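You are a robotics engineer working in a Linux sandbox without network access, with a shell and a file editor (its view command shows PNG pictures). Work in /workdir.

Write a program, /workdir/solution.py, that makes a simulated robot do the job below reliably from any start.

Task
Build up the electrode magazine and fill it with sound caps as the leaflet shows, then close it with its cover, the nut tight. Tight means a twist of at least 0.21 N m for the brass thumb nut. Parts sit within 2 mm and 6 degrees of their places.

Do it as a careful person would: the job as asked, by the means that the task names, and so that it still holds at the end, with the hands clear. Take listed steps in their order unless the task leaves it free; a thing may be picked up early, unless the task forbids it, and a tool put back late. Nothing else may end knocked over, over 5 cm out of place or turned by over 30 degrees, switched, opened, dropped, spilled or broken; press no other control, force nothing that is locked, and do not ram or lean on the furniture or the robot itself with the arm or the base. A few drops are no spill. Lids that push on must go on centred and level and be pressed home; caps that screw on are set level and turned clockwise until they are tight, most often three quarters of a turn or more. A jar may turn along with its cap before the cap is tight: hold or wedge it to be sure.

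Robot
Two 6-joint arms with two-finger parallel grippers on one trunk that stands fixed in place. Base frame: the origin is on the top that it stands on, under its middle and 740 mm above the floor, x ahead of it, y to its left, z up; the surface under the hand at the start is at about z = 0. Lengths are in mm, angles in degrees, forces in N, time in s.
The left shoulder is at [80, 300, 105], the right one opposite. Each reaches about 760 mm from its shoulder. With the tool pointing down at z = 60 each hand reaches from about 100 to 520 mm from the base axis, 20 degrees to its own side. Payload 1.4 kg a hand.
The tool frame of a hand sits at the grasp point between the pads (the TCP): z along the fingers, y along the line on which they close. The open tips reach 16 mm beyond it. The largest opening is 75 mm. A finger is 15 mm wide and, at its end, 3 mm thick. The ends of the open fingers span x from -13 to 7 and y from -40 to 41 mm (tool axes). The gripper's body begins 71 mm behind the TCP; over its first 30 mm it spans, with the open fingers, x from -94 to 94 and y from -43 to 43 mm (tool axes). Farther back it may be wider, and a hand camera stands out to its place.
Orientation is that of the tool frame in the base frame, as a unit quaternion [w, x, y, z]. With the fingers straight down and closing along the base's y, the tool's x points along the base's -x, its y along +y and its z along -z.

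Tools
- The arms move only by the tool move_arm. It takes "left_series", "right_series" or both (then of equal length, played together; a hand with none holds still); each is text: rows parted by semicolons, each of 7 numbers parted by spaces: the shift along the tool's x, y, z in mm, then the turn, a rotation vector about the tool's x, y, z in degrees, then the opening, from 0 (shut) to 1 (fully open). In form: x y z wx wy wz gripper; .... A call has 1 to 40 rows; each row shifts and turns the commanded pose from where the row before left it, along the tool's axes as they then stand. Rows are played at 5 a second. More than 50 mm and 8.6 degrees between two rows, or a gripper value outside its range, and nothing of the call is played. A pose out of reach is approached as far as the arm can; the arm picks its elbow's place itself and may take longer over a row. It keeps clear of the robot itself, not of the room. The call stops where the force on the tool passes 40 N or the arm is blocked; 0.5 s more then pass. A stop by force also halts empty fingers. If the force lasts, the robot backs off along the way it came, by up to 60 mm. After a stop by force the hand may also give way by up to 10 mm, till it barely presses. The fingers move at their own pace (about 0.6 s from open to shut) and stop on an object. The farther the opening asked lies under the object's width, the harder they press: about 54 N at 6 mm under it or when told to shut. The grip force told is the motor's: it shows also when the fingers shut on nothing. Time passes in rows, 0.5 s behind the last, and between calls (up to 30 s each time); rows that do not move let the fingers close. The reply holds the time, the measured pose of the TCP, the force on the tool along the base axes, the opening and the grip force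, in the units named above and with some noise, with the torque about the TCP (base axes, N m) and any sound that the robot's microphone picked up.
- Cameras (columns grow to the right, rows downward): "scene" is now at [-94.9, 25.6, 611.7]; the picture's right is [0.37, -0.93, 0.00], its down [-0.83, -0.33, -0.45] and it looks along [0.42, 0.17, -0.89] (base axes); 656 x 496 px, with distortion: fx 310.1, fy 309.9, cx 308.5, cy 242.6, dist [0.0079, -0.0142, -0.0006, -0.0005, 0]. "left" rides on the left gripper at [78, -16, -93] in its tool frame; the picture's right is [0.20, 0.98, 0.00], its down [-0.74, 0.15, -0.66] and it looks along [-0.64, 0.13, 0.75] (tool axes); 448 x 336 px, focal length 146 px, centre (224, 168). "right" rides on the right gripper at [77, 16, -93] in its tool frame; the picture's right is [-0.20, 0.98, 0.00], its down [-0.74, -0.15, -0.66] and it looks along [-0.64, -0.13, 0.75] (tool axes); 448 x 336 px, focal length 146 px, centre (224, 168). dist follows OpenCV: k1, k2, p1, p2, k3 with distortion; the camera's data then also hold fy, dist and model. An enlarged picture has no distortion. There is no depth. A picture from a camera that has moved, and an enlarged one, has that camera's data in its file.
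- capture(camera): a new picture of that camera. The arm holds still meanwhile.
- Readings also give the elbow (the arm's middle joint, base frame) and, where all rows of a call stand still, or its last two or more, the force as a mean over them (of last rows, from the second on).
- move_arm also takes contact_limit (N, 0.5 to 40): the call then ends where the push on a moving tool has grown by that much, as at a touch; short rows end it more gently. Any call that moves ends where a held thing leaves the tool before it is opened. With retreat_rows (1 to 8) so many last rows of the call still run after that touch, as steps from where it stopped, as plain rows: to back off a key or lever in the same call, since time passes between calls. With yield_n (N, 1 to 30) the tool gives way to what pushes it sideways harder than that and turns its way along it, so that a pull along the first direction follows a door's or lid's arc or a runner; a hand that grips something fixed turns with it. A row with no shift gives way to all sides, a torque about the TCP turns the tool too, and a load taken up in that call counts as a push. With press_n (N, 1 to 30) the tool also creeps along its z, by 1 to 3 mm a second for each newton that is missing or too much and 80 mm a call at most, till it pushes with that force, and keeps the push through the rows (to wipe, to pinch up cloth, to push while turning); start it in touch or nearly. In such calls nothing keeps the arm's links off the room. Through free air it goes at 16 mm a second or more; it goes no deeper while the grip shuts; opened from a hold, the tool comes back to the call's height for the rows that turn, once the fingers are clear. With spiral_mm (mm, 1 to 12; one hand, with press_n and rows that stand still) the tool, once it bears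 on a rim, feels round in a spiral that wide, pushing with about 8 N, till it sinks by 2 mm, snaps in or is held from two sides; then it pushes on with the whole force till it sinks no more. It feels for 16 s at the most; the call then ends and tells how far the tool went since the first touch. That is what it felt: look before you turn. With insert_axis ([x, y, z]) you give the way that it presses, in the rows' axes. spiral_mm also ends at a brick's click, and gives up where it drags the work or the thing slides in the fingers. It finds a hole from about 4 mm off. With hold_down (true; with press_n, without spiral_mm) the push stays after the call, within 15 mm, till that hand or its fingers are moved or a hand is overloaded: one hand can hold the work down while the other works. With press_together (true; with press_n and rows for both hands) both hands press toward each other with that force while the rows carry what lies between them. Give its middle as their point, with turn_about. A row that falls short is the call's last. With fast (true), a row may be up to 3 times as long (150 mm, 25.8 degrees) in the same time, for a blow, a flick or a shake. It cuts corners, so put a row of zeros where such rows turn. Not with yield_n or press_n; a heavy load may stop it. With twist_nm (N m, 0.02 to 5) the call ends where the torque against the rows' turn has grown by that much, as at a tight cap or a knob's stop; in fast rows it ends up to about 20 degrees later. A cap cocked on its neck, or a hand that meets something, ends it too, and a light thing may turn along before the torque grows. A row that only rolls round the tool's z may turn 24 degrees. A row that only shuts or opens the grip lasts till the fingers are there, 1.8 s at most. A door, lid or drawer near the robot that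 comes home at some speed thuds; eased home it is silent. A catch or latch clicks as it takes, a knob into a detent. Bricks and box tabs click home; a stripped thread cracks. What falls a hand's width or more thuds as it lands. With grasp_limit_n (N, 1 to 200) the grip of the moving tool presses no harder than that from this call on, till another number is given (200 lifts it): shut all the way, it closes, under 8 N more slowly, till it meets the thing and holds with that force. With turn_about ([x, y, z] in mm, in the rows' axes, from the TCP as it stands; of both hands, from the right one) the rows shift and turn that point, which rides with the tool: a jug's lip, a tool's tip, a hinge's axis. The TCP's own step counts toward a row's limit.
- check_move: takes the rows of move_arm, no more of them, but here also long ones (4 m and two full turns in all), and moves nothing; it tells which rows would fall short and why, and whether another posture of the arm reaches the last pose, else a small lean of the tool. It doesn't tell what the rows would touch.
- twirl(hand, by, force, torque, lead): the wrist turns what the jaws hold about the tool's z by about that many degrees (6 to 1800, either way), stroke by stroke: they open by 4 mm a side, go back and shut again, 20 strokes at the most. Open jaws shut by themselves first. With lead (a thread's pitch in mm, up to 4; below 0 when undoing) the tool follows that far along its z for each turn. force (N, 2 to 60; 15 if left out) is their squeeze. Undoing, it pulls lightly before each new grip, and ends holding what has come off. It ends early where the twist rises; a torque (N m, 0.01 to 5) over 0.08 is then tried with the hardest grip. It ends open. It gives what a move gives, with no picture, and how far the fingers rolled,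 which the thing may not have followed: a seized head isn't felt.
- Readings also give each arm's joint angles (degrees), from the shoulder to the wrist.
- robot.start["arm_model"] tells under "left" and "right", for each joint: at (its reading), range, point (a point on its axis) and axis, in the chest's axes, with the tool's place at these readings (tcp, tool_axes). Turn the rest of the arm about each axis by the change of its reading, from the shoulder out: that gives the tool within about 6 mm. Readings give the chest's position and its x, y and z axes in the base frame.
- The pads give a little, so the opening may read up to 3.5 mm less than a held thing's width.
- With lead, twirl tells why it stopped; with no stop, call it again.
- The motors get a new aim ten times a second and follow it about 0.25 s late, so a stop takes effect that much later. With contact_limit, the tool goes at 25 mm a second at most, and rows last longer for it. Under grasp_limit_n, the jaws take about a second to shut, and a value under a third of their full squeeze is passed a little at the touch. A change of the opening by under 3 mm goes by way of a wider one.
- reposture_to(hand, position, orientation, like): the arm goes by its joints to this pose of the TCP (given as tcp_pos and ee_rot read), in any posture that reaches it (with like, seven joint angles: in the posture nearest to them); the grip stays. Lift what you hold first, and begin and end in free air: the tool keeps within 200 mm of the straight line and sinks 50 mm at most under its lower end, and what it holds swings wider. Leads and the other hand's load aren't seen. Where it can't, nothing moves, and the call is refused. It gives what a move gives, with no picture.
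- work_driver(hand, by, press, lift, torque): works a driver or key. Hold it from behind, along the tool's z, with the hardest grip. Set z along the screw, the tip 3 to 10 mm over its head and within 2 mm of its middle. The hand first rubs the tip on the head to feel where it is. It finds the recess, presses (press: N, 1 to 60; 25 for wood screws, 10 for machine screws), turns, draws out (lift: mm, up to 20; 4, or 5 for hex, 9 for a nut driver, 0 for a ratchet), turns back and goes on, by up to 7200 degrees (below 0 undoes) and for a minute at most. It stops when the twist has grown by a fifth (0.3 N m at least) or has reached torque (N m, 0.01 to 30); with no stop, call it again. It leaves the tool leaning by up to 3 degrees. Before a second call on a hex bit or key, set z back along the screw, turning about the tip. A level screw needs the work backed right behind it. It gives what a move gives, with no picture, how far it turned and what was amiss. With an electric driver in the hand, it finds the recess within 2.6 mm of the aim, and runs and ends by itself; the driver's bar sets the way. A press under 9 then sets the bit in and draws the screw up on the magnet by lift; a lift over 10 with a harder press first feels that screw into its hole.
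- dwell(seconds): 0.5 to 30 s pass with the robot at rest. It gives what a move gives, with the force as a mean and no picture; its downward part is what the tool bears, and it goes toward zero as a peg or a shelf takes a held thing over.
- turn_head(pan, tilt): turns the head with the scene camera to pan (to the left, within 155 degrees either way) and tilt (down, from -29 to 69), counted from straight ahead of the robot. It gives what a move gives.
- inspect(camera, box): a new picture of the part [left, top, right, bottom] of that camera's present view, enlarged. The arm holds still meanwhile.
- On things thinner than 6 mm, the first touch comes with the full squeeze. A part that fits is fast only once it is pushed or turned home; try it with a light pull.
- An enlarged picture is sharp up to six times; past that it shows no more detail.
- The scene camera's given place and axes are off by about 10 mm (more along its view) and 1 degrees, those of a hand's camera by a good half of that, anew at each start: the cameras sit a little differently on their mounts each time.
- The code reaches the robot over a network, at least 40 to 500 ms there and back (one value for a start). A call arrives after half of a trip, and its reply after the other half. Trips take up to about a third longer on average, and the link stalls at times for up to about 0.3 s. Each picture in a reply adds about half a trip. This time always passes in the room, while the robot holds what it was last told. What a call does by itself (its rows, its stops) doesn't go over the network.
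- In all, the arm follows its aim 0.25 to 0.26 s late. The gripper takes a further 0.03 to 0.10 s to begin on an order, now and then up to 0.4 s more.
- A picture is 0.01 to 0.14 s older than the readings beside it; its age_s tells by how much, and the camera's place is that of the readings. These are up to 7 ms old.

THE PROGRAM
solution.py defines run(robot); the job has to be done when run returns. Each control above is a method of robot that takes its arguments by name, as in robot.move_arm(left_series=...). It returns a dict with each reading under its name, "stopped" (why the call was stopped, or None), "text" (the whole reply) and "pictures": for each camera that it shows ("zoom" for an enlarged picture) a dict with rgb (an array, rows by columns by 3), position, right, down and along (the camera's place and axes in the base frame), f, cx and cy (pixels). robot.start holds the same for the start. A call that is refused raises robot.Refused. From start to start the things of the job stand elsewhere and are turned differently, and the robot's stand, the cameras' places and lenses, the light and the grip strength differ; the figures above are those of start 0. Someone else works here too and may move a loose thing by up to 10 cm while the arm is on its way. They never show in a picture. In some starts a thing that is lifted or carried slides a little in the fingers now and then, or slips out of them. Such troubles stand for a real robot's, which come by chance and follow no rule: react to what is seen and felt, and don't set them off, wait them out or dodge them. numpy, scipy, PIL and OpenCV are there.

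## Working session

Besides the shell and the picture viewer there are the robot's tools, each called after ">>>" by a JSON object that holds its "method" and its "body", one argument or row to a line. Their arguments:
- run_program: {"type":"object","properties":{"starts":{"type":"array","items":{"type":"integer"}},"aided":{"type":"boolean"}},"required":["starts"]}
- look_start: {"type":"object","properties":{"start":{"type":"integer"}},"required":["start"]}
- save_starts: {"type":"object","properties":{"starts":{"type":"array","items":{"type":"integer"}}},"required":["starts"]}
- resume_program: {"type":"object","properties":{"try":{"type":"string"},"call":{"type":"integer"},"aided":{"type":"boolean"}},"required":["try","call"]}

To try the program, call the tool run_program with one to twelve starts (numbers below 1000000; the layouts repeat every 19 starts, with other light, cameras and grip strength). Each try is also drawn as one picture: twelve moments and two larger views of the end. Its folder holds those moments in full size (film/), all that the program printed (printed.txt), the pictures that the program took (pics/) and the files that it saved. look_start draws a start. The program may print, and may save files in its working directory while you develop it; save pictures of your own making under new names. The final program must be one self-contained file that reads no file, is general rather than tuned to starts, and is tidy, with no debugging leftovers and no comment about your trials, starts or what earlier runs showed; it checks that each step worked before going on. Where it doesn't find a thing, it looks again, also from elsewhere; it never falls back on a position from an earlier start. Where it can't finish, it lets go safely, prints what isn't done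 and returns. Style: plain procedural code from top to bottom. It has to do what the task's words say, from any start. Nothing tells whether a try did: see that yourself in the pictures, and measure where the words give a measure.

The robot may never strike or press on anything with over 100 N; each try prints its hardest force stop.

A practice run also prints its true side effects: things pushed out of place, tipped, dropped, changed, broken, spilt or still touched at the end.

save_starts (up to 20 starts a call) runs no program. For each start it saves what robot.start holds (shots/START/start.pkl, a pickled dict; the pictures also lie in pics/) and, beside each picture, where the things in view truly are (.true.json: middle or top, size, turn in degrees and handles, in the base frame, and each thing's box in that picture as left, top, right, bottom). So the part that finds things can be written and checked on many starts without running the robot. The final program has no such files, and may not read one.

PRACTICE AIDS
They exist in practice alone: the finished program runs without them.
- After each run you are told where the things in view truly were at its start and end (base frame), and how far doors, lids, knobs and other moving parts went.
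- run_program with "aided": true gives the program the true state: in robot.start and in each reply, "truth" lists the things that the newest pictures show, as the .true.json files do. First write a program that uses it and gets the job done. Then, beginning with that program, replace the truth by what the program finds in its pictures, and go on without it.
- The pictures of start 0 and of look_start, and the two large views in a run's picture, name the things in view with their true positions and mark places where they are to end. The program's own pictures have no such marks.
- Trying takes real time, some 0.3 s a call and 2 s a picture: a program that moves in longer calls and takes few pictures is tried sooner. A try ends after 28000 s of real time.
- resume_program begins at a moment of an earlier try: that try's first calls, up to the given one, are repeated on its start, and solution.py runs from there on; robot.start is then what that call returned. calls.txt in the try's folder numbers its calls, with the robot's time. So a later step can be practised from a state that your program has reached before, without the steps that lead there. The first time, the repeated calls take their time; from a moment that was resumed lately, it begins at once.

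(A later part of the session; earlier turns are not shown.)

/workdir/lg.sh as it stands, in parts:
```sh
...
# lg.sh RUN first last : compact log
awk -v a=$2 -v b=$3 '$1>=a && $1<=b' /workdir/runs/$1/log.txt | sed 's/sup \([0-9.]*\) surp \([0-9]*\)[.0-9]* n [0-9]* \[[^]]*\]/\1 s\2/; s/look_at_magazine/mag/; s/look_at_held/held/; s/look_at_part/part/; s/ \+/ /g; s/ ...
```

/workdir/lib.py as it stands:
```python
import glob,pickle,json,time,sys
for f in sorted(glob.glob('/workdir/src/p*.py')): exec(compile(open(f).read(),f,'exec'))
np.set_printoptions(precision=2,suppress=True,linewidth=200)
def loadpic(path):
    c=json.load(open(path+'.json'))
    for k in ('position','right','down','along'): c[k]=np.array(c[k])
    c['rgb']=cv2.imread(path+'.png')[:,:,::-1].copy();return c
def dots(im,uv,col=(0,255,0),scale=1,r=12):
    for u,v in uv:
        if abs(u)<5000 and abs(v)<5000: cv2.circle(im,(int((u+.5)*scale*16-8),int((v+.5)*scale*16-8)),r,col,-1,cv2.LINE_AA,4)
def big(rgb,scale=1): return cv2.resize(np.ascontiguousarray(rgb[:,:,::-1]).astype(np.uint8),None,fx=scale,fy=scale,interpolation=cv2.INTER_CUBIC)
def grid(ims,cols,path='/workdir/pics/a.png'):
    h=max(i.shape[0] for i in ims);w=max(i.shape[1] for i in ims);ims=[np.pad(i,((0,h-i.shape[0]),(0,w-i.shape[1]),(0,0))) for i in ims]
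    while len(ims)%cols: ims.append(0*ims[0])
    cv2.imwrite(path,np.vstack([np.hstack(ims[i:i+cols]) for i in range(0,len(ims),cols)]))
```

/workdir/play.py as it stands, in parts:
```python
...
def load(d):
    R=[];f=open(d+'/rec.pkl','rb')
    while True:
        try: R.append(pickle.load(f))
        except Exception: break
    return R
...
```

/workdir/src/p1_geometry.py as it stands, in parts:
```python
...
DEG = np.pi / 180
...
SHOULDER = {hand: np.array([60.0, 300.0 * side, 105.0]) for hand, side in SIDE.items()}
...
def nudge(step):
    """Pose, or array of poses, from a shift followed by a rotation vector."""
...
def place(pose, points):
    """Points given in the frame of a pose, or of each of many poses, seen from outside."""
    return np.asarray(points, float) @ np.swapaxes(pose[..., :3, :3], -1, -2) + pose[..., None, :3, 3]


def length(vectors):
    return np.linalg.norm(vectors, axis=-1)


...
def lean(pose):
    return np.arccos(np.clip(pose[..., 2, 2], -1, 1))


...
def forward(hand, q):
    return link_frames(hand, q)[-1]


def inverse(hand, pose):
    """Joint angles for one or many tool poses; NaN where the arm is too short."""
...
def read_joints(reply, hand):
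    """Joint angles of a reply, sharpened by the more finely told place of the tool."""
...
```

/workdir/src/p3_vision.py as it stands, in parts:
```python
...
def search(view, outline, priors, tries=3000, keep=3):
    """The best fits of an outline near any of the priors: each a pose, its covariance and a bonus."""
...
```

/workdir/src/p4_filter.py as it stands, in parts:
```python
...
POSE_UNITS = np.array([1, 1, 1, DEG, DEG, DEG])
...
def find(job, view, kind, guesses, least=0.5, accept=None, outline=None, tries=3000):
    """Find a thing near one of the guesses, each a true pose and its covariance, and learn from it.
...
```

```bash
cd /workdir; for s in 62 24; do echo == $s; awk '/search_with_hands copper/{f=1} f' runs/036_start$s/log.txt | sed 's/right hand would fall short//; s/the arm would meet the robot.s body/BODY/' | cut -c1-170 | head -42; done
```

```text
== 62
 124  177.3 search_with_hands copper
 132  181.6   plan_grasp -> copper [ 118.5 -350.1   10.9] lean 0.00 right tilt 36.00 q [-62.7  10.8 135.9  67.6  -4.2   8.3]
 132  181.6 search_with_hands -> ('copper', array([ 118.5, -350.1,   10.9]), 'lean', 0.0, np.float64(0.67))
 132  181.6 plan_grasp -> copper [ 118.5 -350.1   10.9] lean 0.00 right tilt 36.00 q [-62.7  10.8 135.9  67.6  -4.2   8.3]
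 132  181.6 approach right
 134  189.0   CHECK_MOVE [": row 27, 28, 30, 31, 33, 35, 37, 38 (row 27: BODY; short by 3.0 mm and 2.0 degrees; no clear posture reaches the last pose from here)"] [None,
 135  189.0   CHECK_MOVE [": row 33, 34, 35, 36, 37, 38, 39, 40 (row 33: BODY; short by 7.0 mm and 3.0 degrees; no clear posture reaches the last pose from here)"] [None,
 136  189.0   CHECK_MOVE [": row 32, 33, 34, 35, 36 (row 32: BODY; short by 4.0 mm and 2.0 degrees; no clear posture reaches the last pose from here)"] [None, None]
 136  189.0   travel -> False
 136  189.0 approach -> moved
 136  189.0 plan_grasp -> copper [ 118.5 -350.1   10.9] lean 0.00 right tilt 36.00 q [-49.4  11.7 134.6  68.6  -0.5   2.8]
 136  189.0 approach right
 138  191.2   CHECK_MOVE [": row 19, 20, 21, 22, 23, 33, 39 (row 19: BODY; short by 4.0 mm and 2.0 degrees; no clear posture reaches the last pose from here; it does with
 139  191.2   CHECK_MOVE [": row 20, 31, 33, 35, 36, 37, 38, 39, 40 (row 20: BODY; short by 9.0 mm and 4.0 degrees; no clear posture reaches the last pose from here)"] [N
 140  191.2   CHECK_MOVE [": row 27, 28, 31, 33, 36 (row 27: BODY; short by 4.0 mm and 2.0 degrees; no clear posture reaches the last pose from here; it does with the too
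 140  191.2   travel -> False
 140  191.2 approach -> moved
 140  191.2 plan_grasp -> copper [ 118.5 -350.1   10.9] lean 0.00 right tilt 36.00 q [-56.   11.2 135.   68.5  -2.4   5.6]
 140  191.2 approach right
 142  193.5   CHECK_MOVE [": row 28, 31, 33, 38 (row 28: BODY; short by 3.0 mm and 1.0 degrees; no clear posture reaches the last pose from here)"] [None, None]
 144  196.4   look_at_part -> sup 0.86 surp 2.52 n 67 [ 1.5 -1.2 -0.7 -0.2 -0.1  0. ] copper [ 119.5 -350.4   10.9] lean 0.00 true [117.0, -353.0, 11.0] tilt 0
 145  199.1   move_tool -> True [30 16] miss [ 0.5  0.4 -1.2] F [-0.3, -0.7, 2.6]
 146  199.1   look_at_part -> sup 0.84 surp 0.50 n 68 [-0.3 -1.1 -0.2 -0.1 -0.   0. ] copper [ 119.  -350.9   10.9] lean 0.00 true [117.0, -353.0, 11.0] tilt 0
 147  200.6   MOVE_ARM ["right hand out of reach, approached as far as the arm can: row 1 (row 1: BODY; short by 4.0 mm and 1.0 degrees)", "right joints allow a turn abou
 147  200.6   move_tool -> False [6] miss [ 6.8 -4.   7.5] F [0.4, -0.4, 2.4]
 149  203.5   aim -> 5.11
 150  205.1   MOVE_ARM ["right hand out of reach, approached as far as the arm can: row 4 (row 4: BODY; short by 4.0 mm and 2.0 degrees)", "right joints allow a turn abou
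 151  205.1   REFUSED reposture_to it found no way there; nothing moved
 152  206.8   MOVE_ARM ["right hand out of reach, approached as far as the arm can: row 3 (row 3: BODY; short by 3.0 mm and 2.0 degrees)", "right joints allow a turn abou
 153  206.8   REFUSED reposture_to it found no way there; nothing moved
 154  208.5   MOVE_ARM ["right hand out of reach, approached as far as the arm can: row 3 (row 3: BODY; short by 4.0 mm and 2.0 degrees)", "right joints allow a turn abou
 154  208.5   lower -> 3.23
 155  208.5   look_at_part -> sup 0.84 surp 1.27 n 68 [ 1.  -0.6  0.6  0.1  0.  -0. ] copper [ 120.  -351.6   11. ] lean 0.00 true [117.0, -353.0, 11.0] tilt 0
 156  208.5   REFUSED reposture_to it found no way there; nothing moved
 157  210.7   aim -> 1.29
 158  210.7   REFUSED reposture_to it found no way there; nothing moved
 160  212.4   REFUSED reposture_to it found no way there; nothing moved
 161  214.1   lower -> -1.47
 162  214.1   look_at_part -> sup 0.80 surp 0.49 n 67 [ 0.3 -0.1  0.2  0.1  0.   0. ] copper [ 120.4 -352.    11. ] lean 0.00 true [117.0, -353.0, 11.0] tilt 0
 162  214.1 approach -> there
 162  214.1 grip right
 163  214.1   REFUSED reposture_to it found no way there; nothing moved
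== 24
 117  152.2 search_with_hands copper
 127  155.8   plan_grasp -> copper [ 123.3 -349.2   11. ] lean 0.00 right tilt 36.00 q [-61.2  11.1 135.5  68.1  -3.9   8.2]
 127  155.8 search_with_hands -> ('copper', array([ 123.3, -349.2,   11. ]), 'lean', 0.0, np.float64(0.63))
 127  155.8 plan_grasp -> copper [ 123.3 -349.2   11. ] lean 0.00 right tilt 36.00 q [-61.2  11.1 135.5  68.1  -3.9   8.2]
 127  155.8 approach right
 129  163.1   CHECK_MOVE [": row 28, 31, 33 (row 28: BODY; short by 3.0 mm and 1.0 degrees; no clear posture reaches the last pose from here)"] [None, None]
 131  165.9   look_at_part -> sup 0.81 surp 3.13 n 66 [-0.3 -0.  -0.9 -0.2 -0.1  0. ] copper [ 122.7 -348.3   10.9] lean 0.00 true [117.0, -353.0, 11.0] tilt 0
 132  167.9   MOVE_ARM ["right hand out of reach, approached as far as the arm can: row 4 (row 4: BODY; short by 10.0 mm and 5.0 degrees)", "right joints allow a turn abo
 132  167.9   move_tool -> False [30 16] miss [ 3.4 -3.3  6.5] F [-2.4, -0.5, 2.8]
 134  169.9   MOVE_ARM ["right hand out of reach, approached as far as the arm can: row 2 (row 2: BODY; short by 4.0 mm and 2.0 degrees)", "right joints allow a turn abou
 134  169.9   move_tool -> False [6] miss [ 6.9 -6.1 10.1] F [-1.9, -1.3, 3.5]
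 136  171.9   MOVE_ARM ["right hand out of reach, approached as far as the arm can: row 2 (row 2: BODY; short by 5.0 mm and 2.0 degrees)", "right joints allow a turn abou
 138  174.0   MOVE_ARM ["right hand out of reach, approached as far as the arm can: row 2 (row 2: BODY; short by 5.0 mm and 2.0 degrees)", "right joints allow a turn abou
 138  174.0   aim -> 5.72
 140  175.9   MOVE_ARM ["right hand out of reach, approached as far as the arm can: row 2 (row 2: BODY; short by 5.0 mm and 2.0 degrees)", "right joints allow a turn abou
 142  177.9   MOVE_ARM ["right hand out of reach, approached as far as the arm can: row 2 (row 2: BODY; short by 5.0 mm and 3.0 degrees)", "right joints allow a turn abou
 144  179.8   MOVE_ARM ["right hand out of reach, approached as far as the arm can: row 2 (row 2: BODY; short by 3.0 mm and 2.0 degrees)", "right joints allow a turn abou
 144  179.8   lower -> 13.67
 145  179.8   look_at_part -> sup 0.82 surp 0.92 n 66 [ 0.5 -1.1  0.5  0.   0.1 -0. ] copper [ 123.2 -349.4   10.9] lean 0.00 true [117.0, -353.0, 11.0] tilt 0
 147  182.7   aim -> 5.41
 148  183.6   MOVE_ARM ["right hand out of reach, approached as far as the arm can: row 1 (row 1: BODY; short by 5.0 mm and 2.0 degrees)", "right joints allow a turn abou
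 149  183.6   REFUSED reposture_to it found no way there; nothing moved
 150  184.8   MOVE_ARM ["right hand out of reach, approached as far as the arm can: row 2 (row 2: BODY; short by 5.0 mm and 3.0 degrees)", "right joints allow a turn abou
 151  184.8   REFUSED reposture_to it found no way there; nothing moved
 152  186.0   MOVE_ARM ["right hand out of reach, approached as far as the arm can: row 2 (row 2: BODY; short by 4.0 mm and 2.0 degrees)", "right joints allow a turn abou
 152  186.0   lower -> 11.63
 153  186.0   look_at_part -> sup 0.80 surp 0.11 n 66 [-0.1 -0.2  0.2 -0.   0.  -0. ] copper [ 123.1 -349.5   11. ] lean 0.00 true [117.0, -353.0, 11.0] tilt 0
 154  186.0   REFUSED reposture_to it found no way there; nothing moved
 155  188.6   move_tool -> True [12 25 45] miss [ 2.1 -2.9 -3.5] F [-0.2, -0.3, -3.8]
 155  188.6 approach -> moved
 155  188.6 plan_grasp -> copper [ 123.1 -349.5   11. ] lean 0.00 right tilt 36.00 q [-48.3  12.  134.4  68.6   0.1   2.5]
 155  188.6 approach right
 157  189.7   CHECK_MOVE [": row 33, 38 (row 33: BODY; short by 3.0 mm and 1.0 degrees; no clear posture reaches the last pose from here; it does with the tool turned by 
 158  191.5   MOVE_ARM ["right hand out of reach, approached as far as the arm can: row 5 (row 5: BODY; short by 6.0 mm and 6.0 degrees)", "right joints allow a turn abou
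 158  191.5   travel -> False
 158  191.5 approach -> moved
 158  191.5 plan_grasp -> copper [ 123.1 -349.5   11. ] lean 0.00 right tilt 36.00 q [-61.5  11.  135.4  68.2  -3.8   8.1]
 158  191.5 approach right
 160  192.6   CHECK_MOVE [": row 33 (row 33: BODY; short by 3.0 mm and 1.0 degrees; no clear posture reaches the last pose from here)"] [None, None]
 162  194.4   look_at_part -> sup 0.80 surp 3.59 n 67 [ 0.1  0.4 -0.8 -0.2 -0.1  0. ] copper [ 122.9 -348.3   10.9] lean 0.00 true [117.0, -353.0, 11.0] tilt 0
 163  196.4   MOVE_ARM ["right hand out of reach, approached as far as the arm can: row 4 (row 4: BODY; short by 9.0 mm and 4.0 degrees)", "right joints allow a turn abou
 163  196.4   move_tool -> False [30 16] miss [ 2.9 -3.7  7.1] F [-0.3, -0.6, 2.7]
```

```bash
cd /workdir && cat > t91.py <<'E'
import sys
exec(open('/workdir/lib.py').read())
from play import load
R=load('runs/'+sys.argv[1]);a,b=int(sys.argv[2]),int(sys.argv[3]);hand='right';C=None
def d(T):
    tip=place(T,[(0,0,16)])[0]-SHOULDER[hand]*[1,1,0];q=inverse(hand,T)
    return f'r {length(tip[:2]):5.1f} z {tip[2]:5.1f} t {(np.pi-lean(T))/DEG:4.1f} q {np.round(q/DEG,1)}'
for i,(n,k,r) in enumerate(R[:b+1]):
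    if n=='reposture_to' and not isinstance(r,str) and k['hand']==hand:
        w,x,y,z=k['orientation'];C=np.eye(4);C[:3,:3]=Rotation.from_quat([x,y,z,w]).as_matrix();C[:3,3]=k['position']
    rows=[]
    if n=='move_arm' and 'right_series' in k and C is not None:
        for row in k['right_series'].split(';'):
            C=C@nudge(np.array(row.split()[:6],float)*POSE_UNITS);rows.append(C)
    if i>=a and n in('move_arm','reposture_to'):
        if isinstance(r,str): print(i,'refused');continue
        m=re.search(r'row [\d, ]+ \(row \d+: .*?short by (.*?)\)',r['text'])
        print(i,n[:4],len(rows),'CMD',d(C),'| GOT',d(forward(hand,read_joints(r,hand))),'open',r['right_opening'],m[1] if m else '')
        if len(sys.argv)>4 and m:
            print(r['text'][:700])
            for T in rows: print('      ',d(T))
E
python t91.py 036_start62 143 168; python t91.py 036_start24 130 137 v
```

```text
143 move 9 CMD r 118.4 z  46.0 t 11.1 q [-58.6 -16.4 135.2  68.1  -8.7   1.5] | GOT r 118.2 z  50.9 t  9.9 q [-58.5 -17.1 134.2  69.3  -7.6   0.3] open 36.9 
145 move 6 CMD r  91.0 z  14.7 t 25.4 q [-55.9   2.2 135.7  67.4  -2.9   4.9] | GOT r  93.3 z  19.2 t 25.4 q [-56.3   1.7 134.9  68.5  -4.4   4.2] open 29.1 
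147 move 4 CMD r  72.5 z  14.5 t 33.8 q [-55.8   8.3 135.7  69.7  -1.5   5.8] | GOT r  93.0 z  19.4 t 25.5 q [-56.3   1.7 134.9  68.5  -4.4   4.2] open 29.1 4.0 mm and 1.0 degrees
148 repo 0 CMD r  93.0 z  19.4 t 25.5 q [-56.3   1.7 134.9  68.5  -4.4   4.2] | GOT r  93.2 z  19.4 t 25.5 q [-56.3   1.7 134.9  68.5  -4.5   4.1] open 29.1 
149 move 5 CMD r  93.4 z  19.1 t 24.8 q [-56.4   1.6 134.6  68.5  -1.4   4.1] | GOT r  92.3 z  18.7 t 25.2 q [-56.4   1.7 134.9  68.4  -2.5   4.1] open 29.1 
150 move 6 CMD r  79.8 z   8.5 t 33.8 q [-56.4  10.7 134.6  68.4  -2.4   4.1] | GOT r  88.7 z  16.1 t 27.5 q [-56.4   4.  134.9  68.5  -2.6   4.2] open 29.1 4.0 mm and 2.0 degrees
151 refused
152 move 5 CMD r  70.9 z   2.6 t 39.7 q [-56.5  16.9 134.3  68.4  -2.4   4.1] | GOT r  86.7 z  14.4 t 28.8 q [-56.6   5.3 134.9  68.4  -2.6   4.2] open 29.1 3.0 mm and 2.0 degrees
153 refused
154 move 5 CMD r  59.7 z  -2.9 t 46.6 q [-56.6  24.  134.   68.5  -2.3   4.2] | GOT r  82.2 z  11.2 t 31.6 q [-56.5   8.1 134.9  68.4  -2.5   4.2] open 29.1 4.0 mm and 2.0 degrees
156 refused
157 move 3 CMD r  64.8 z  -2.1 t 44.4 q [-56.6  22.1 133.8  68.4  -2.3   4.2] | GOT r  82.9 z  11.3 t 31.4 q [-56.5   8.  134.9  68.4  -2.6   4.2] open 29.1 
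158 refused
159 move 3 CMD r  60.7 z  -4.5 t 47.2 q [-56.7  25.2 133.5  68.5  -2.3   4.2] | GOT r  82.8 z  10.1 t 32.3 q [-56.5   9.3 134.5  68.4  -2.5   4.3] open 29.1 
160 refused
161 move 3 CMD r  57.0 z  -6.7 t 49.7 q [-56.8  28.  133.2  68.5  -2.2   4.2] | GOT r  79.6 z   7.1 t 34.8 q [-56.5  12.  134.3  68.4  -2.5   4.3] open 29.1 
163 refused
164 move 2 CMD r  57.0 z  -6.7 t 49.7 q [-56.8  28.  133.2  68.5  -2.2   4.2] | GOT r  79.8 z   7.1 t 34.8 q [-56.5  12.  134.3  68.4  -2.5   4.3] open 14.4 
165 repo 0 CMD r  79.8 z   7.1 t 34.8 q [-56.5  12.  134.3  68.4  -2.5   4.3] | GOT r  79.8 z   7.2 t 34.7 q [-56.5  12.  134.3  68.4  -2.5   4.3] open 14.4 
166 move 7 CMD r 123.6 z  57.2 t 10.7 q [-58.7 -15.9 132.   70.5  -8.4  -0.6] | GOT r 121.3 z  50.5 t 10.5 q [-58.8 -15.1 133.2  69.3  -7.4  -0.3] open 14.4 
130 move 10 CMD r 118.4 z  44.3 t 15.5 q [-64.5 -14.4 135.5  68.2 -12.4   2. ] | GOT r 117.8 z  48.7 t 14.3 q [-64.1 -14.9 134.5  69.4 -11.3   1.1] open 36.9 
132 move 6 CMD r  89.5 z  13.1 t 26.2 q [-61.5   2.3 136.5  66.9  -5.1   6.6] | GOT r  99.2 z  24.9 t 22.2 q [-62.4  -2.9 135.6  68.3  -7.5   4.4] open 29.1 10.0 mm and 5.0 degrees
time_s: 167.9
left_tcp_pos: [-234.8, 553.7, 152.0]
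left_ee_rot: [-0.031, 0.925, -0.361, -0.109]
left_contact_force: [0.5, -0.3, -0.1]
left_torque: [-0.02, -0.04, -0.08]
left_opening: 75.0
left_gripper_force: 0.0
left_joint angles: [-138.7, 24.7, 0.0, 67.4, 74.8, 91.0, -1.5]
left_elbow: [-38.0, 386.0, 345.0]
right_tcp_pos: [129.1, -377.9, 39.7]
right_ee_rot: [-0.128, 0.549, 0.813, 0.144]
right_contact_force: [-2.4, -0.5, 2.8]
right_torque: [0.14, -0.05, 0.02]
right_opening: 29.1
right_gripper_force: 0.0
right_joint angles: [-62.4, -2.9, 0.0, 135.6, 68.3, 82.6, 4.4]
right_elbow: [63.0, -305.8, 369.0]
right hand out of reach, approached as far as the arm can: row 4 (row 4: the arm would meet th
       r 116.1 z  42.9 t 13.9 q [-63.8 -14.1 135.4  68.3 -10.2   2. ]
       r 108.5 z  32.0 t 16.8 q [-62.9  -9.  135.9  67.7  -8.4   3.5]
       r  99.6 z  22.0 t 21.0 q [-62.1  -3.6 136.3  67.2  -6.7   5. ]
       r  89.5 z  13.1 t 26.2 q [-61.5   2.3 136.5  66.9  -5.1   6.6]
       r  89.5 z  13.1 t 26.2 q [-61.5   2.3 136.5  66.9  -5.1   6.6]
       r  89.5 z  13.1 t 26.2 q [-61.5   2.3 136.5  66.9  -5.1   6.6]
133 repo 0 CMD r  99.2 z  24.9 t 22.2 q [-62.4  -2.9 135.6  68.3  -7.5   4.4] | GOT r  99.2 z  25.0 t 22.3 q [-62.3  -2.8 135.6  68.3  -7.5   4.5] open 29.1 
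134 move 5 CMD r  78.2 z   5.5 t 31.9 q [-61.1   8.3 136.7  66.7  -3.5   8. ] | GOT r  93.9 z  20.0 t 25.0 q [-61.9   0.4 135.7  68.2  -6.5   5.4] open 29.1 4.0 mm and 2.0 degrees
time_s: 169.9
left_tcp_pos: [-234.8, 553.7, 152.0]
left_ee_rot: [-0.031, 0.925, -0.361, -0.109]
left_contact_force: [0.2, 0.3, -0.3]
left_torque: [-0.05, -0.01, -0.02]
left_opening: 75.0
left_gripper_force: 0.0
left_joint angles: [-138.7, 24.7, 0.0, 67.4, 74.8, 91.0, -1.5]
left_elbow: [-38.0, 386.0, 345.0]
right_tcp_pos: [126.1, -374.8, 34.5]
right_ee_rot: [-0.159, 0.551, 0.806, 0.149]
right_contact_force: [-1.9, -1.3, 3.5]
right_torque: [0.15, -0.07, 0.03]
right_opening: 29.1
right_gripper_force: 0.1
right_joint angles: [-61.9, 0.4, 0.0, 135.7, 68.2, 83.5, 5.4]
right_elbow: [70.0, -318.9, 369.0]
right hand out of reach, approached as far as the arm can: row 2 (row 2: the arm would meet the 
       r  96.2 z  19.4 t 22.6 q [-62.1  -1.9 136.4  67.2  -6.4   5.2]
       r  87.5 z  12.0 t 27.2 q [-61.6   3.2 136.6  67.   -5.    6.6]
       r  78.2 z   5.5 t 31.9 q [-61.1   8.3 136.7  66.7  -3.5   8. ]
       r  78.2 z   5.5 t 31.9 q [-61.1   8.3 136.7  66.7  -3.5   8. ]
       r  78.2 z   5.5 t 31.9 q [-61.1   8.3 136.7  66.7  -3.5   8. ]
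135 repo 0 CMD r  93.9 z  20.0 t 25.0 q [-61.9   0.4 135.7  68.2  -6.5   5.4] | GOT r  94.1 z  20.2 t 25.0 q [-62.    0.3 135.6  68.2  -6.6   5.5] open 29.1 
136 move 5 CMD r  91.1 z  18.0 t 25.2 q [-61.7   1.3 135.5  68.2  -3.6   5.5] | GOT r  93.7 z  19.9 t 25.1 q [-62.1   0.5 135.7  68.2  -6.5   5.4] open 29.1 5.0 mm and 2.0 degrees
time_s: 171.9
left_tcp_pos: [-234.8, 553.8, 152.0]
left_ee_rot: [-0.031, 0.925, -0.361, -0.109]
left_contact_force: [0.3, -0.5, -0.1]
left_torque: [-0.03, -0.05, -0.04]
left_opening: 75.0
left_gripper_force: 0.0
left_joint angles: [-138.7, 24.7, 0.0, 67.4, 74.8, 91.0, -1.5]
left_elbow: [-38.0, 386.0, 345.0]
right_tcp_pos: [125.6, -375.0, 34.4]
right_ee_rot: [-0.159, 0.553, 0.804, 0.149]
right_contact_force: [-0.7, 2.4, 1.6]
right_torque: [0.05, -0.06, -0.09]
right_opening: 29.1
right_gripper_force: 0.0
right_joint angles: [-62.1, 0.5, 0.0, 135.7, 68.2, 83.5, 5.4]
right_elbow: [70.0, -320.0, 369.0]
right hand out of reach, approached as far as the arm can: row 2 (row 2: the arm would meet the
       r  92.7 z  18.7 t 25.5 q [-61.8   1.3 135.5  68.2  -5.5   5.5]
       r  91.1 z  18.0 t 25.2 q [-61.7   1.3 135.5  68.2  -3.6   5.5]
       r  91.1 z  18.0 t 25.2 q [-61.7   1.3 135.5  68.2  -3.6   5.5]
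       r  91.1 z  18.0 t 25.2 q [-61.7   1.3 135.5  68.2  -3.6   5.5]
       r  91.1 z  18.0 t 25.2 q [-61.7   1.3 135.5  68.2  -3.6   5.5]
137 repo 0 CMD r  93.7 z  19.9 t 25.1 q [-62.1   0.5 135.7  68.2  -6.5   5.4] | GOT r  93.9 z  20.1 t 25.2 q [-62.1   0.5 135.6  68.2  -6.6   5.5] open 29.1 
```

```bash
cd /workdir && python - <<'E'
from play import load
R=load('runs/036_start24')
for i in (129,132,134,157):
    t=R[i][2]['text'];print(i,t[t.find('right hand'):][:900],'\n')
E
for s in 5 43 81; do echo == $s; awk '/search_with_hands copper/{f=1} f' runs/036_start$s/log.txt | grep -c "approach ->";  awk '/search_with_hands copper/{f=1} f' runs/036_start$s/log.txt | grep  "lower ->\|plan_grasp" | cut -c1-110 | head -24; done
```

```text
129 right hand would fall short: row 28, 31, 33 (row 28: the arm would meet the robot's body; short by 3.0 mm and 1.0 degrees; no clear posture reaches the last pose from here) 

132 right hand out of reach, approached as far as the arm can: row 4 (row 4: the arm would meet the robot's body; short by 10.0 mm and 5.0 degrees)
right joints allow a turn about the tool's z of: [40.0, 0.0]
chest position: [-0.1, -0.0, 105.0]
chest axes: [[1.0, 0.0, 0.0], [0.0, 1.0, 0.0], [0.0, 0.0, 1.0]]
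head pan, tilt: [-34.9, 55.0] 

134 right hand out of reach, approached as far as the arm can: row 2 (row 2: the arm would meet the robot's body; short by 4.0 mm and 2.0 degrees)
right joints allow a turn about the tool's z of: [0.0, 0.0]
chest position: [-0.1, -0.0, 105.0]
chest axes: [[1.0, 0.0, 0.0], [0.0, 1.0, 0.0], [0.0, 0.0, 1.0]]
head pan, tilt: [-34.9, 55.0] 

157 right hand would fall short: row 33, 38 (row 33: the arm would meet the robot's body; short by 3.0 mm and 1.0 degrees; no clear posture reaches the last pose from here; it does with the tool turned by [-8.0, 10.0, 9.0] degrees about the base axes) 

== 5
20
 126  175.7   plan_grasp -> copper [ 109.5 -356.9   10.9] lean 0.00 right tilt 36.00 q [-61.1  11.2 135.2  68.
 126  175.7 plan_grasp -> copper [ 109.5 -356.9   10.9] lean 0.00 right tilt 36.00 q [-61.1  11.2 135.2  68.1 
 130  183.0 plan_grasp -> copper [ 109.5 -356.9   10.9] lean 0.00 right tilt 36.00 q [-51.2  12.  134.4  68.4 
 140  195.4 plan_grasp -> copper [ 110.3 -355.6   10.9] lean 0.00 right tilt 38.00 q [-66.9  12.4 135.5  68.2 
 156  214.2   lower -> 11.15
 167  222.0   lower -> 10.53
 170  225.1 plan_grasp -> copper [ 111.1 -356.5   11. ] lean 0.00 right tilt 36.00 q [-46.7  12.4 134.2  68.5 
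 173  228.8 plan_grasp -> copper [ 111.1 -356.5   11. ] lean 0.00 right tilt 38.00 q [-66.8  12.7 135.2  68.3 
 189  246.9   lower -> 14.34
 200  254.5   lower -> 14.04
 203  257.6 plan_grasp -> copper [ 110.9 -356.2   11. ] lean 0.00 right tilt 36.00 q [-46.6  12.4 134.2  68.5 
 206  261.1 plan_grasp -> copper [ 110.9 -356.2   11. ] lean 0.00 right tilt 38.00 q [-66.7  12.6 135.2  68.3 
 220  276.8   lower -> 15.56
 227  281.8   lower -> 15.24
 230  284.9 plan_grasp -> copper [ 110.7 -356.    11. ] lean 0.00 right tilt 36.00 q [-46.7  12.3 134.3  68.5 
 233  288.4 plan_grasp -> copper [ 110.7 -356.    11. ] lean 0.00 right tilt 36.00 q [-66.6  10.3 136.1  67.6 
 247  304.6   lower -> 17.74
 254  310.7   lower -> 17.43
 257  314.4 plan_grasp -> copper [ 110.6 -355.9   11. ] lean 0.00 right tilt 36.00 q [-46.7  12.3 134.3  68.4 
 260  317.8 plan_grasp -> copper [ 110.6 -355.9   11. ] lean 0.00 right tilt 38.00 q [-66.8  12.5 135.3  68.2 
 274  333.2   lower -> 15.74
 281  339.2   lower -> 11.86
 284  342.2 plan_grasp -> copper [ 111.  -356.5   11. ] lean 0.00 right tilt 36.00 q [-46.8  12.4 134.1  68.5 
 287  345.8 plan_grasp -> copper [ 111.  -356.5   11. ] lean 0.00 right tilt 38.00 q [-66.8  12.6 135.1  68.3 
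== 43
74
 124  139.3   plan_grasp -> copper [ 111.2 -355.5   11. ] lean 0.00 right tilt 38.00 q [-64.   12.7 134.9  68.
 124  139.3 plan_grasp -> copper [ 111.2 -355.5   11. ] lean 0.00 right tilt 38.00 q [-64.   12.7 134.9  68.4 
 128  143.2 plan_grasp -> copper [ 111.2 -355.5   11. ] lean 0.00 right tilt 36.00 q [-50.4  11.6 134.7  68.2 
 132  144.4 plan_grasp -> copper [ 111.2 -355.5   11. ] lean 0.00 right tilt 36.00 q [-57.1  10.9 134.9  68.5 
 136  145.5 plan_grasp -> copper [ 111.2 -355.5   11. ] lean 0.00 right tilt 36.00 q [-67.1  10.  136.3  67.5 
 140  146.8 plan_grasp -> copper [ 111.2 -355.5   11. ] lean 0.00 right tilt 36.00 q [-50.4  11.3 134.6  68.7 
 144  147.9 plan_grasp -> copper [ 111.2 -355.5   11. ] lean 0.00 right tilt 36.00 q [-60.4  10.9 135.4  67.9 
 148  149.1 plan_grasp -> copper [ 111.2 -355.5   11. ] lean 0.00 right tilt 38.00 q [-67.4  12.3 135.5  68.1 
 152  150.3 plan_grasp -> copper [ 111.2 -355.5   11. ] lean 0.00 right tilt 36.00 q [-53.8  11.5 134.9  68.1 
 156  151.5 plan_grasp -> copper [ 111.2 -355.5   11. ] lean 0.00 right tilt 36.00 q [-67.1  10.  136.3  67.5 
 160  152.7 plan_grasp -> copper [ 111.2 -355.5   11. ] lean 0.00 right tilt 36.00 q [-50.4  11.3 134.6  68.7 
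 164  153.9 plan_grasp -> copper [ 111.2 -355.5   11. ] lean 0.00 right tilt 36.00 q [-60.4  10.9 135.4  67.9 
 168  155.0 plan_grasp -> copper [ 111.2 -355.5   11. ] lean 0.00 right tilt 36.00 q [-57.1  10.9 134.9  68.5 
 172  156.2 plan_grasp -> copper [ 111.2 -355.5   11. ] lean 0.00 right tilt 36.00 q [-67.1   9.7 136.2  68.  
 176  157.4 plan_grasp -> copper [ 111.2 -355.5   11. ] lean 0.00 right tilt 36.00 q [-50.4  11.6 134.7  68.2 
 180  158.6 plan_grasp -> copper [ 111.2 -355.5   11. ] lean 0.00 right tilt 38.00 q [-67.4  12.3 135.5  68.1 
 184  159.8 plan_grasp -> copper [ 111.2 -355.5   11. ] lean 0.00 right tilt 36.00 q [-57.1  10.9 134.9  68.5 
 188  161.0 plan_grasp -> copper [ 111.2 -355.5   11. ] lean 0.00 right tilt 36.00 q [-50.4  11.6 134.7  68.2 
 192  162.1 plan_grasp -> copper [ 111.2 -355.5   11. ] lean 0.00 right tilt 36.00 q [-60.4  10.9 135.4  67.9 
 196  163.3 plan_grasp -> copper [ 111.2 -355.5   11. ] lean 0.00 right tilt 38.00 q [-67.3  11.9 135.3  68.7 
 200  164.6 plan_grasp -> copper [ 111.2 -355.5   11. ] lean 0.00 right tilt 36.00 q [-50.4  11.3 134.6  68.7 
 204  165.8 plan_grasp -> copper [ 111.2 -355.5   11. ] lean 0.00 right tilt 36.00 q [-67.1   9.7 136.2  68.  
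 208  167.0 plan_grasp -> copper [ 111.2 -355.5   11. ] lean 0.00 right tilt 38.00 q [-60.6  12.8 134.4  69.1 
 212  168.2 plan_grasp -> copper [ 111.2 -355.5   11. ] lean 0.00 right tilt 36.00 q [-50.4  11.6 134.7  68.2 
== 81
31
 127  182.3   plan_grasp -> copper [ 117.6 -351.1   10.9] lean 0.00 right tilt 36.00 q [-63.4  11.1 135.9  67.
 127  182.3 plan_grasp -> copper [ 117.6 -351.1   10.9] lean 0.00 right tilt 36.00 q [-63.4  11.1 135.9  67.5 
 131  190.6 plan_grasp -> copper [ 117.6 -351.1   10.9] lean 0.00 right tilt 36.00 q [-50.   12.3 134.7  68.  
 136  197.4 plan_grasp -> copper [ 117.6 -351.1   10.9] lean 0.00 right tilt 36.00 q [-46.7  12.3 134.5  68.2 
 139  197.4 plan_grasp -> copper [ 117.6 -351.1   10.9] lean 0.00 right tilt 38.00 q [-63.6  13.3 134.9  68.3 
 142  197.4 plan_grasp -> copper [ 117.6 -351.1   10.9] lean 0.00 right tilt 36.00 q [-46.7  12.3 134.5  68.2 
 145  197.4 plan_grasp -> copper [ 117.6 -351.1   10.9] lean 0.00 right tilt 38.00 q [-63.6  13.3 134.9  68.3 
 148  197.4 plan_grasp -> copper [ 117.6 -351.1   10.9] lean 0.00 right tilt 36.00 q [-46.7  12.  134.3  68.7 
 151  197.4 plan_grasp -> copper [ 117.6 -351.1   10.9] lean 0.00 right tilt 38.00 q [-63.6  13.3 134.9  68.3 
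 154  197.4 plan_grasp -> copper [ 117.6 -351.1   10.9] lean 0.00 right tilt 36.00 q [-46.7  12.  134.3  68.7 
 157  197.4 plan_grasp -> copper [ 117.6 -351.1   10.9] lean 0.00 right tilt 38.00 q [-63.6  13.3 134.9  68.3 
 160  197.4 plan_grasp -> copper [ 117.6 -351.1   10.9] lean 0.00 right tilt 36.00 q [-46.7  12.3 134.5  68.2 
 163  197.4 plan_grasp -> copper [ 117.6 -351.1   10.9] lean 0.00 right tilt 38.00 q [-63.6  13.3 134.9  68.3 
 166  197.4 plan_grasp -> copper [ 117.6 -351.1   10.9] lean 0.00 right tilt 36.00 q [-46.7  12.  134.3  68.7 
 169  197.4 plan_grasp -> copper [ 117.6 -351.1   10.9] lean 0.00 right tilt 38.00 q [-63.6  13.3 134.9  68.3 
 172  197.4 plan_grasp -> copper [ 117.6 -351.1   10.9] lean 0.00 right tilt 36.00 q [-46.7  12.3 134.5  68.2 
 175  197.4 plan_grasp -> copper [ 117.6 -351.1   10.9] lean 0.00 right tilt 38.00 q [-63.6  13.3 134.9  68.3 
 178  197.4 plan_grasp -> copper [ 117.6 -351.1   10.9] lean 0.00 right tilt 36.00 q [-46.7  12.  134.3  68.7 
 181  197.4 plan_grasp -> copper [ 117.6 -351.1   10.9] lean 0.00 right tilt 38.00 q [-63.6  13.3 134.9  68.3 
 184  197.4 plan_grasp -> copper [ 117.6 -351.1   10.9] lean 0.00 right tilt 36.00 q [-46.7  12.  134.3  68.7 
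 187  197.4 plan_grasp -> copper [ 117.6 -351.1   10.9] lean 0.00 right tilt 36.00 q [-63.4  11.  135.8  67.6 
 208  245.3   lower -> 6.08
 219  256.2   lower -> 2.59
 222  259.5 plan_grasp -> copper [ 118.7 -351.8   11. ] lean 0.00 right tilt 36.00 q [-46.5  12.5 134.2  68.3 
```

```bash
cd /workdir; ls; wc -l src/*; cat build.sh; cat src/p5_motion*
```

```text
__pycache__
build.sh
cal1.pkl
cal3.pkl
d18.log
d2.log
dev
dump.py
dumps
e1.py
e2.py
e3.py
e4.py
e5.py
e6.py
e7.py
e8.py
e9.py
ed.py
ev.py
held_025_start0.pkl
held_025_start11.pkl
housing.pkl
hviews.pkl
hviews2.pkl
items.pkl
lg.sh
lib.py
mkstate.py
nutviews.pkl
pics
play.py
plot.py
prep.pkl
rd.py
replay.py
runs
scenefix.pkl
selfcol.pkl
sheet.py
shots
show.py
solution.py
src
src_bak_s10
src_bak_s11
src_bak_s12
src_bak_s5
src_bak_s6
src_bak_s7
src_bak_s8
src_bak_s9
start0
state.py
t1.py
t10.py
t11.py
t12.py
t13.py
t14.py
t15.py
t16.py
t17.py
t18.py
t19.py
t2.py
t20.py
t21.py
t22.py
t23.py
t24.py
t25.py
t26.py
t27.py
t28.py
t29.py
t3.py
t30.py
t31.py
t32.py
t33.py
t34.py
t35.py
t36.py
t37.py
t38.py
t39.py
t4.py
t40.py
t41.py
t42.py
t43.py
t5.py
t50.py
t51.py
t52.py
t53.py
t54.py
t55.py
t56.py
t57.py
t58.py
t59.py
t6.py
t60.py
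t61.py
t62.py
t63.py
t64.py
t65.py
t66.py
t67.py
t68.py
t69.py
t7.py
t70.py
t71.py
t72.py
t73.py
t74.py
t75.py
t76.py
t8.py
t80.py
t81.py
t82.py
t83.py
t84.py
t85.py
t86.py
t87.py
t88.py
t89.py
t9.py
t90.py
t91.py
tab.py
   147 src/p1_geometry.py
   136 src/p2_shapes.py
   149 src/p3_vision.py
   187 src/p4_filter.py
   187 src/p5_motion.py
   111 src/p6_room.py
   312 src/p7_survey.py
   239 src/p8_plan.py
   328 src/p9_handle.py
   117 src/pa_nut.py
   131 src/pz_run.py
  2044 total
#!/bin/bash
cd /workdir; cat src/p*.py "$@" > solution.py; python3 -m py_compile solution.py; date


# ---------------------------------------------------------------------------------------------
# Moving the soft arms. Friction makes each joint stop short of its command, so the commands
# lead the wanted angles by an amount that is learnt for each joint and direction.
# ---------------------------------------------------------------------------------------------

FULL_OPENING = 75.0
PINCH_GRIP, RUNNING_GRIP, FULL_GRIP = 5, 35, 200  # N
JOINT_LEVERS = np.array([400, 400, 350, 240, 170, 90])
JOINT_STIFFNESS = np.array([80, 80, 80, 10, 10, 10])
MASS = {"copper": 0.03, "silver": 0.03, "red": 0.01, "nut": 0.08, "cover": 0.07, "carrier": 0.19}


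def note_joints(arm, q):
    arm.play = np.clip(arm.play + (q - arm.q) / BACKLASH, -1, 1)
    arm.q = q


def note(job, reply):
    """Keep the readings of a reply."""
    for hand, arm in job.arms.items():
        note_joints(arm, read_joints(reply, hand))
        arm.opening, arm.posture = reply[hand + "_opening"], reply[hand + "_joint angles"]
        arm.twist = -forward(hand, arm.q)[:3, 2] @ reply[hand + "_torque"]
    return reply


def friction_lead(hand, arm, q, way):
    """How far the commands must lead the joints that move this way; 0 rests a joint."""
    torque = gravity_torques(hand, q)[1]
    band = np.array([0.33, 0.5 + 0.085 * abs(torque), 1.0, 1.3, 1.15, 0.7])
    usual = DEG * (way * band + [0, -0.025 * torque, -0.2, -0.05, 0, 0])
    if arm.part is not None:
        usual -= gravity_torques(hand, q, [(5, FLANGE_TO_TCP + [0, 0, 15], MASS[arm.part.kind])]) / JOINT_STIFFNESS
    return usual + ((1 + way) * arm.extra_lead[0] + (1 - way) * arm.extra_lead[1]) / 2


def resync(job, hand):
    """Put the robot's commanded pose back on the arm: stops move it, and it drifts over many rows."""
    arm = job.arms[hand]
    arm.command = np.clip(arm.q, *JOINT_RANGE)
    pose = forward(hand, arm.command)
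    x, y, z, w = Rotation.from_matrix(pose[:3, :3]).as_quat().tolist()
    try:
        note(job, job.robot.reposture_to(hand=hand, position=pose[:3, 3].tolist(), orientation=[w, x, y, z],
                                         like=list(arm.posture)))
        arm.lost = False
    except job.robot.Refused:
        arm.command, arm.lost = arm.q, True


def rows_along(hand, commands, grip, stride):
    """Rows of move_arm that lead through these joint commands, at most stride mm each."""
    dense = np.vstack([np.linspace(a, b, 12, endpoint=False) for a, b in zip(commands, commands[1:])] + [commands[-1]])
    poses = forward(hand, dense)
    steps = step_between(poses[:-1], poses[1:])
    sizes = np.maximum(length(steps[:, :3]) / stride, length(steps[:, 3:]) / (min(8, 0.8 * stride) * DEG))
    travel = np.append(0, np.cumsum(sizes + 1e-9))
    marks = np.linspace(0, travel[-1], int(np.ceil(travel[-1])) + 1)
    poses = forward(hand, np.column_stack([np.interp(marks, travel, joint) for joint in dense.T]))
    return [" ".join(f"{value:.4f}" for value in (*step / POSE_UNITS, grip))
            for step in step_between(poses[:-1], poses[1:])]


def commands_for(hand, arm, path):
    """Commands that lead an arm through joint readings, two for each, and the way that its joints last move."""
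    commands, reached, way = [arm.command], arm.q, np.zeros(6)
    for q in path:
        q = np.where(np.abs(q - reached) * JOINT_LEVERS > 0.35, q, reached)
        way = np.where(q == reached, way, np.sign(q - reached))
        lead = friction_lead(hand, arm, q, way)
        commands += [np.clip(reached + lead, *JOINT_RANGE), np.clip(q + lead, *JOINT_RANGE)]
        reached = q
    return commands, way


def follow(job, hand, path, opening=None, stride=45.0, rest=1, learn=False, **limits):
    """Move through a list of joint readings. Returns False if the robot stopped the move."""
    arm = job.arms[hand]
    if arm.lost:
        resync(job, hand)
    if opening is not None:
        arm.grip = float(np.clip(opening / FULL_OPENING, 0, 1))
    (commands, way), readings = commands_for(hand, arm, path), np.array([arm.q] + path)
    rows = rows_along(hand, commands[:2], arm.grip, 45.0) + rows_along(hand, commands[1:], arm.grip, stride) if path else []
    rows += [f"0 0 0 0 0 0 {arm.grip:.4f}"] * rest
    forget(job, (hand, "wobble"), 0.95 * np.exp(-(np.abs(np.diff(readings, axis=0)) * JOINT_LEVERS).max(1).sum() / 200))
    for first in range(0, len(rows), 40):
        reply = note(job, job.robot.move_arm(**{hand + "_series": ";".join(rows[first:first + 40])}, **limits))
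        if reply["stopped"] or "out of reach" in reply["text"]:
            arm.lost = True
            return not reply["stopped"] and np.abs(readings[-1] - arm.q).max() < 2.5 * DEG
    arm.command = commands[-1]
    arm.lost |= np.abs(arm.command - arm.q).max() > 8 * DEG
    if len(path) > 1:
        arm.play = np.where(way == 0, arm.play, way)
    if learn:
        short = np.clip(readings[-1] - arm.q, -0.6 * DEG, 0.6 * DEG)
        arm.extra_lead = np.clip(arm.extra_lead + 0.4 * short * [way > 0, way < 0], -0.9 * DEG, 0.9 * DEG)
    return True


def is_allowed(job, hand, path, opening=None):
    """Whether the robot would go through these joint readings, at most grazing the room it keeps round itself."""
    arm = job.arms[hand]
    if arm.lost:
        resync(job, hand)
    commands, _ = commands_for(hand, arm, path)
    q = np.vstack([arm.command] + [np.linspace(a, b, 40 // len(path)) for a, b in zip(commands[1::2], commands[2::2])])
    steps = step_between(forward(hand, q[:-1]), forward(hand, q[1:])) / POSE_UNITS
    grip = arm.grip if opening is None else opening / FULL_OPENING
    rows = [" ".join(f"{value:.3f}" for value in (*step, grip)) for step in steps]
    text = job.robot.check_move(**{hand + "_series": ";".join(rows)})["text"]
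    short = re.search(r"fall short: row ([\d, ]+) .*?short by ([\d.]+) mm", text)
    if short is None:
        return "fall short" not in text
    return float(short[2]) < 4.5 and short[1].count(",") < 5 and not short[1].endswith(str(len(rows)))


def small_turns(job, hand, point, target):
    """Turns of the shoulder and two wrist joints that bring a point of the tool to a target."""
    arm = job.arms[hand]
    torques, q, play = gravity_torques(hand, arm.q), arm.q.copy(), arm.play.copy()
    play[1] = 1
    for _ in range(3):
        trials = q + 1e-4 * np.vstack([np.zeros(6), np.eye(6)[[1, 3, 4]]])
        spots = place(true_tool(hand, job.errors, trials, torques, play), [point])[:, 0]
        slopes = (spots[1:] - spots[0]).T / 1e-4
        q[[1, 3, 4]] += np.linalg.solve(slopes.T @ slopes + 15 ** 2 * np.eye(3), slopes.T @ (target - spots[0]))
    return q - arm.q, length(slopes[:2].T)


def aim(job, hand, point, target, tolerance, tries=4):
    """Turn the wrist until lowering the shoulder alone would carry a point of the tool to a target.

    The wrist stops far more evenly than the heavy joints do, if it always comes from the same side.
    Returns the miss that there was before.
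    """
    arm, before = job.arms[hand], None
    for _ in range(tries):
        turns, levers = small_turns(job, hand, point, target)
        misses = np.abs(turns[[3, 4]]) * levers[1:]
        before = before or length(misses)
        if not tolerance < length(misses) < 7:
            break
        moving = np.zeros(6)
        moving[[3, 4]] = misses > 0.6 * tolerance
        goal = arm.q + moving * (turns + BACKLASH * (1 - arm.play))
        back = goal - 0.9 * DEG * moving
        if np.any(back < arm.q - 0.3 * DEG):
            follow(job, hand, [np.where(back < arm.q - 0.3 * DEG, np.minimum(back, arm.q - 0.8 * DEG), arm.q)], rest=0)
        if not follow(job, hand, [np.where(moving > 0, goal, arm.q)], rest=3, learn=True):
            break
    return before


def lower(job, hand, point, height, tolerance=1.0):
    """Bring a point of the tool down to a height by the shoulder alone; returns how far above it stays."""
    arm = job.arms[hand]
    for attempt in range(4):
        spot = place(tool_pose(job, hand), [point])[0]
        if spot[2] < height + tolerance or attempt == 3:
            return spot[2] - height
        drop = min(spot[2] - height, 6 if attempt else 30) + attempt
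        turn_by = drop / (length((spot - SHOULDER[hand])[:2]) - LINKS[1, 0])
        follow(job, hand, [arm.q + (turn_by + BACKLASH[1] * (1 - arm.play[1])) * np.eye(6)[1]], stride=5.0)


def new_arm(start, hand):
    q = read_joints(start, hand)
    bias = start["pictures"][hand]["position"] - (forward(hand, q) @ MOUNT[hand])[:3, 3]
    return SimpleNamespace(q=q, command=q, lost=True, play=np.zeros(6), extra_lead=np.zeros((2, 6)), grip=1.0,
                           opening=start[hand + "_opening"], posture=start[hand + "_joint angles"], twist=0.0,
                           camera_bias=bias, known=False, parked=False, part=None, seen=None, looks=0, taken_at=None)


def new_job(robot):
    pictures = robot.start["pictures"]
    lenses = {camera: SimpleNamespace(focal=picture["f"], centre=np.array([picture["cx"], picture["cy"]]),
                                      size=np.array(picture["rgb"].shape[1::-1], float))
              for camera, picture in pictures.items()}
    sigmas = np.concatenate(list(ERRORS.values()))
    return SimpleNamespace(robot=robot, lenses=lenses, arms={hand: new_arm(robot.start, hand) for hand in SIDE},
                           errors=np.zeros(len(sigmas)), doubt=np.diag(sigmas ** 2), fixed={},
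                           pan=None, wides={}, ground=np.zeros(MAP_POINTS.shape[:2]), loose=[], seated=[],
                           failed_grasps=[], empty_spots=[], unseen=[], tight=False)
```

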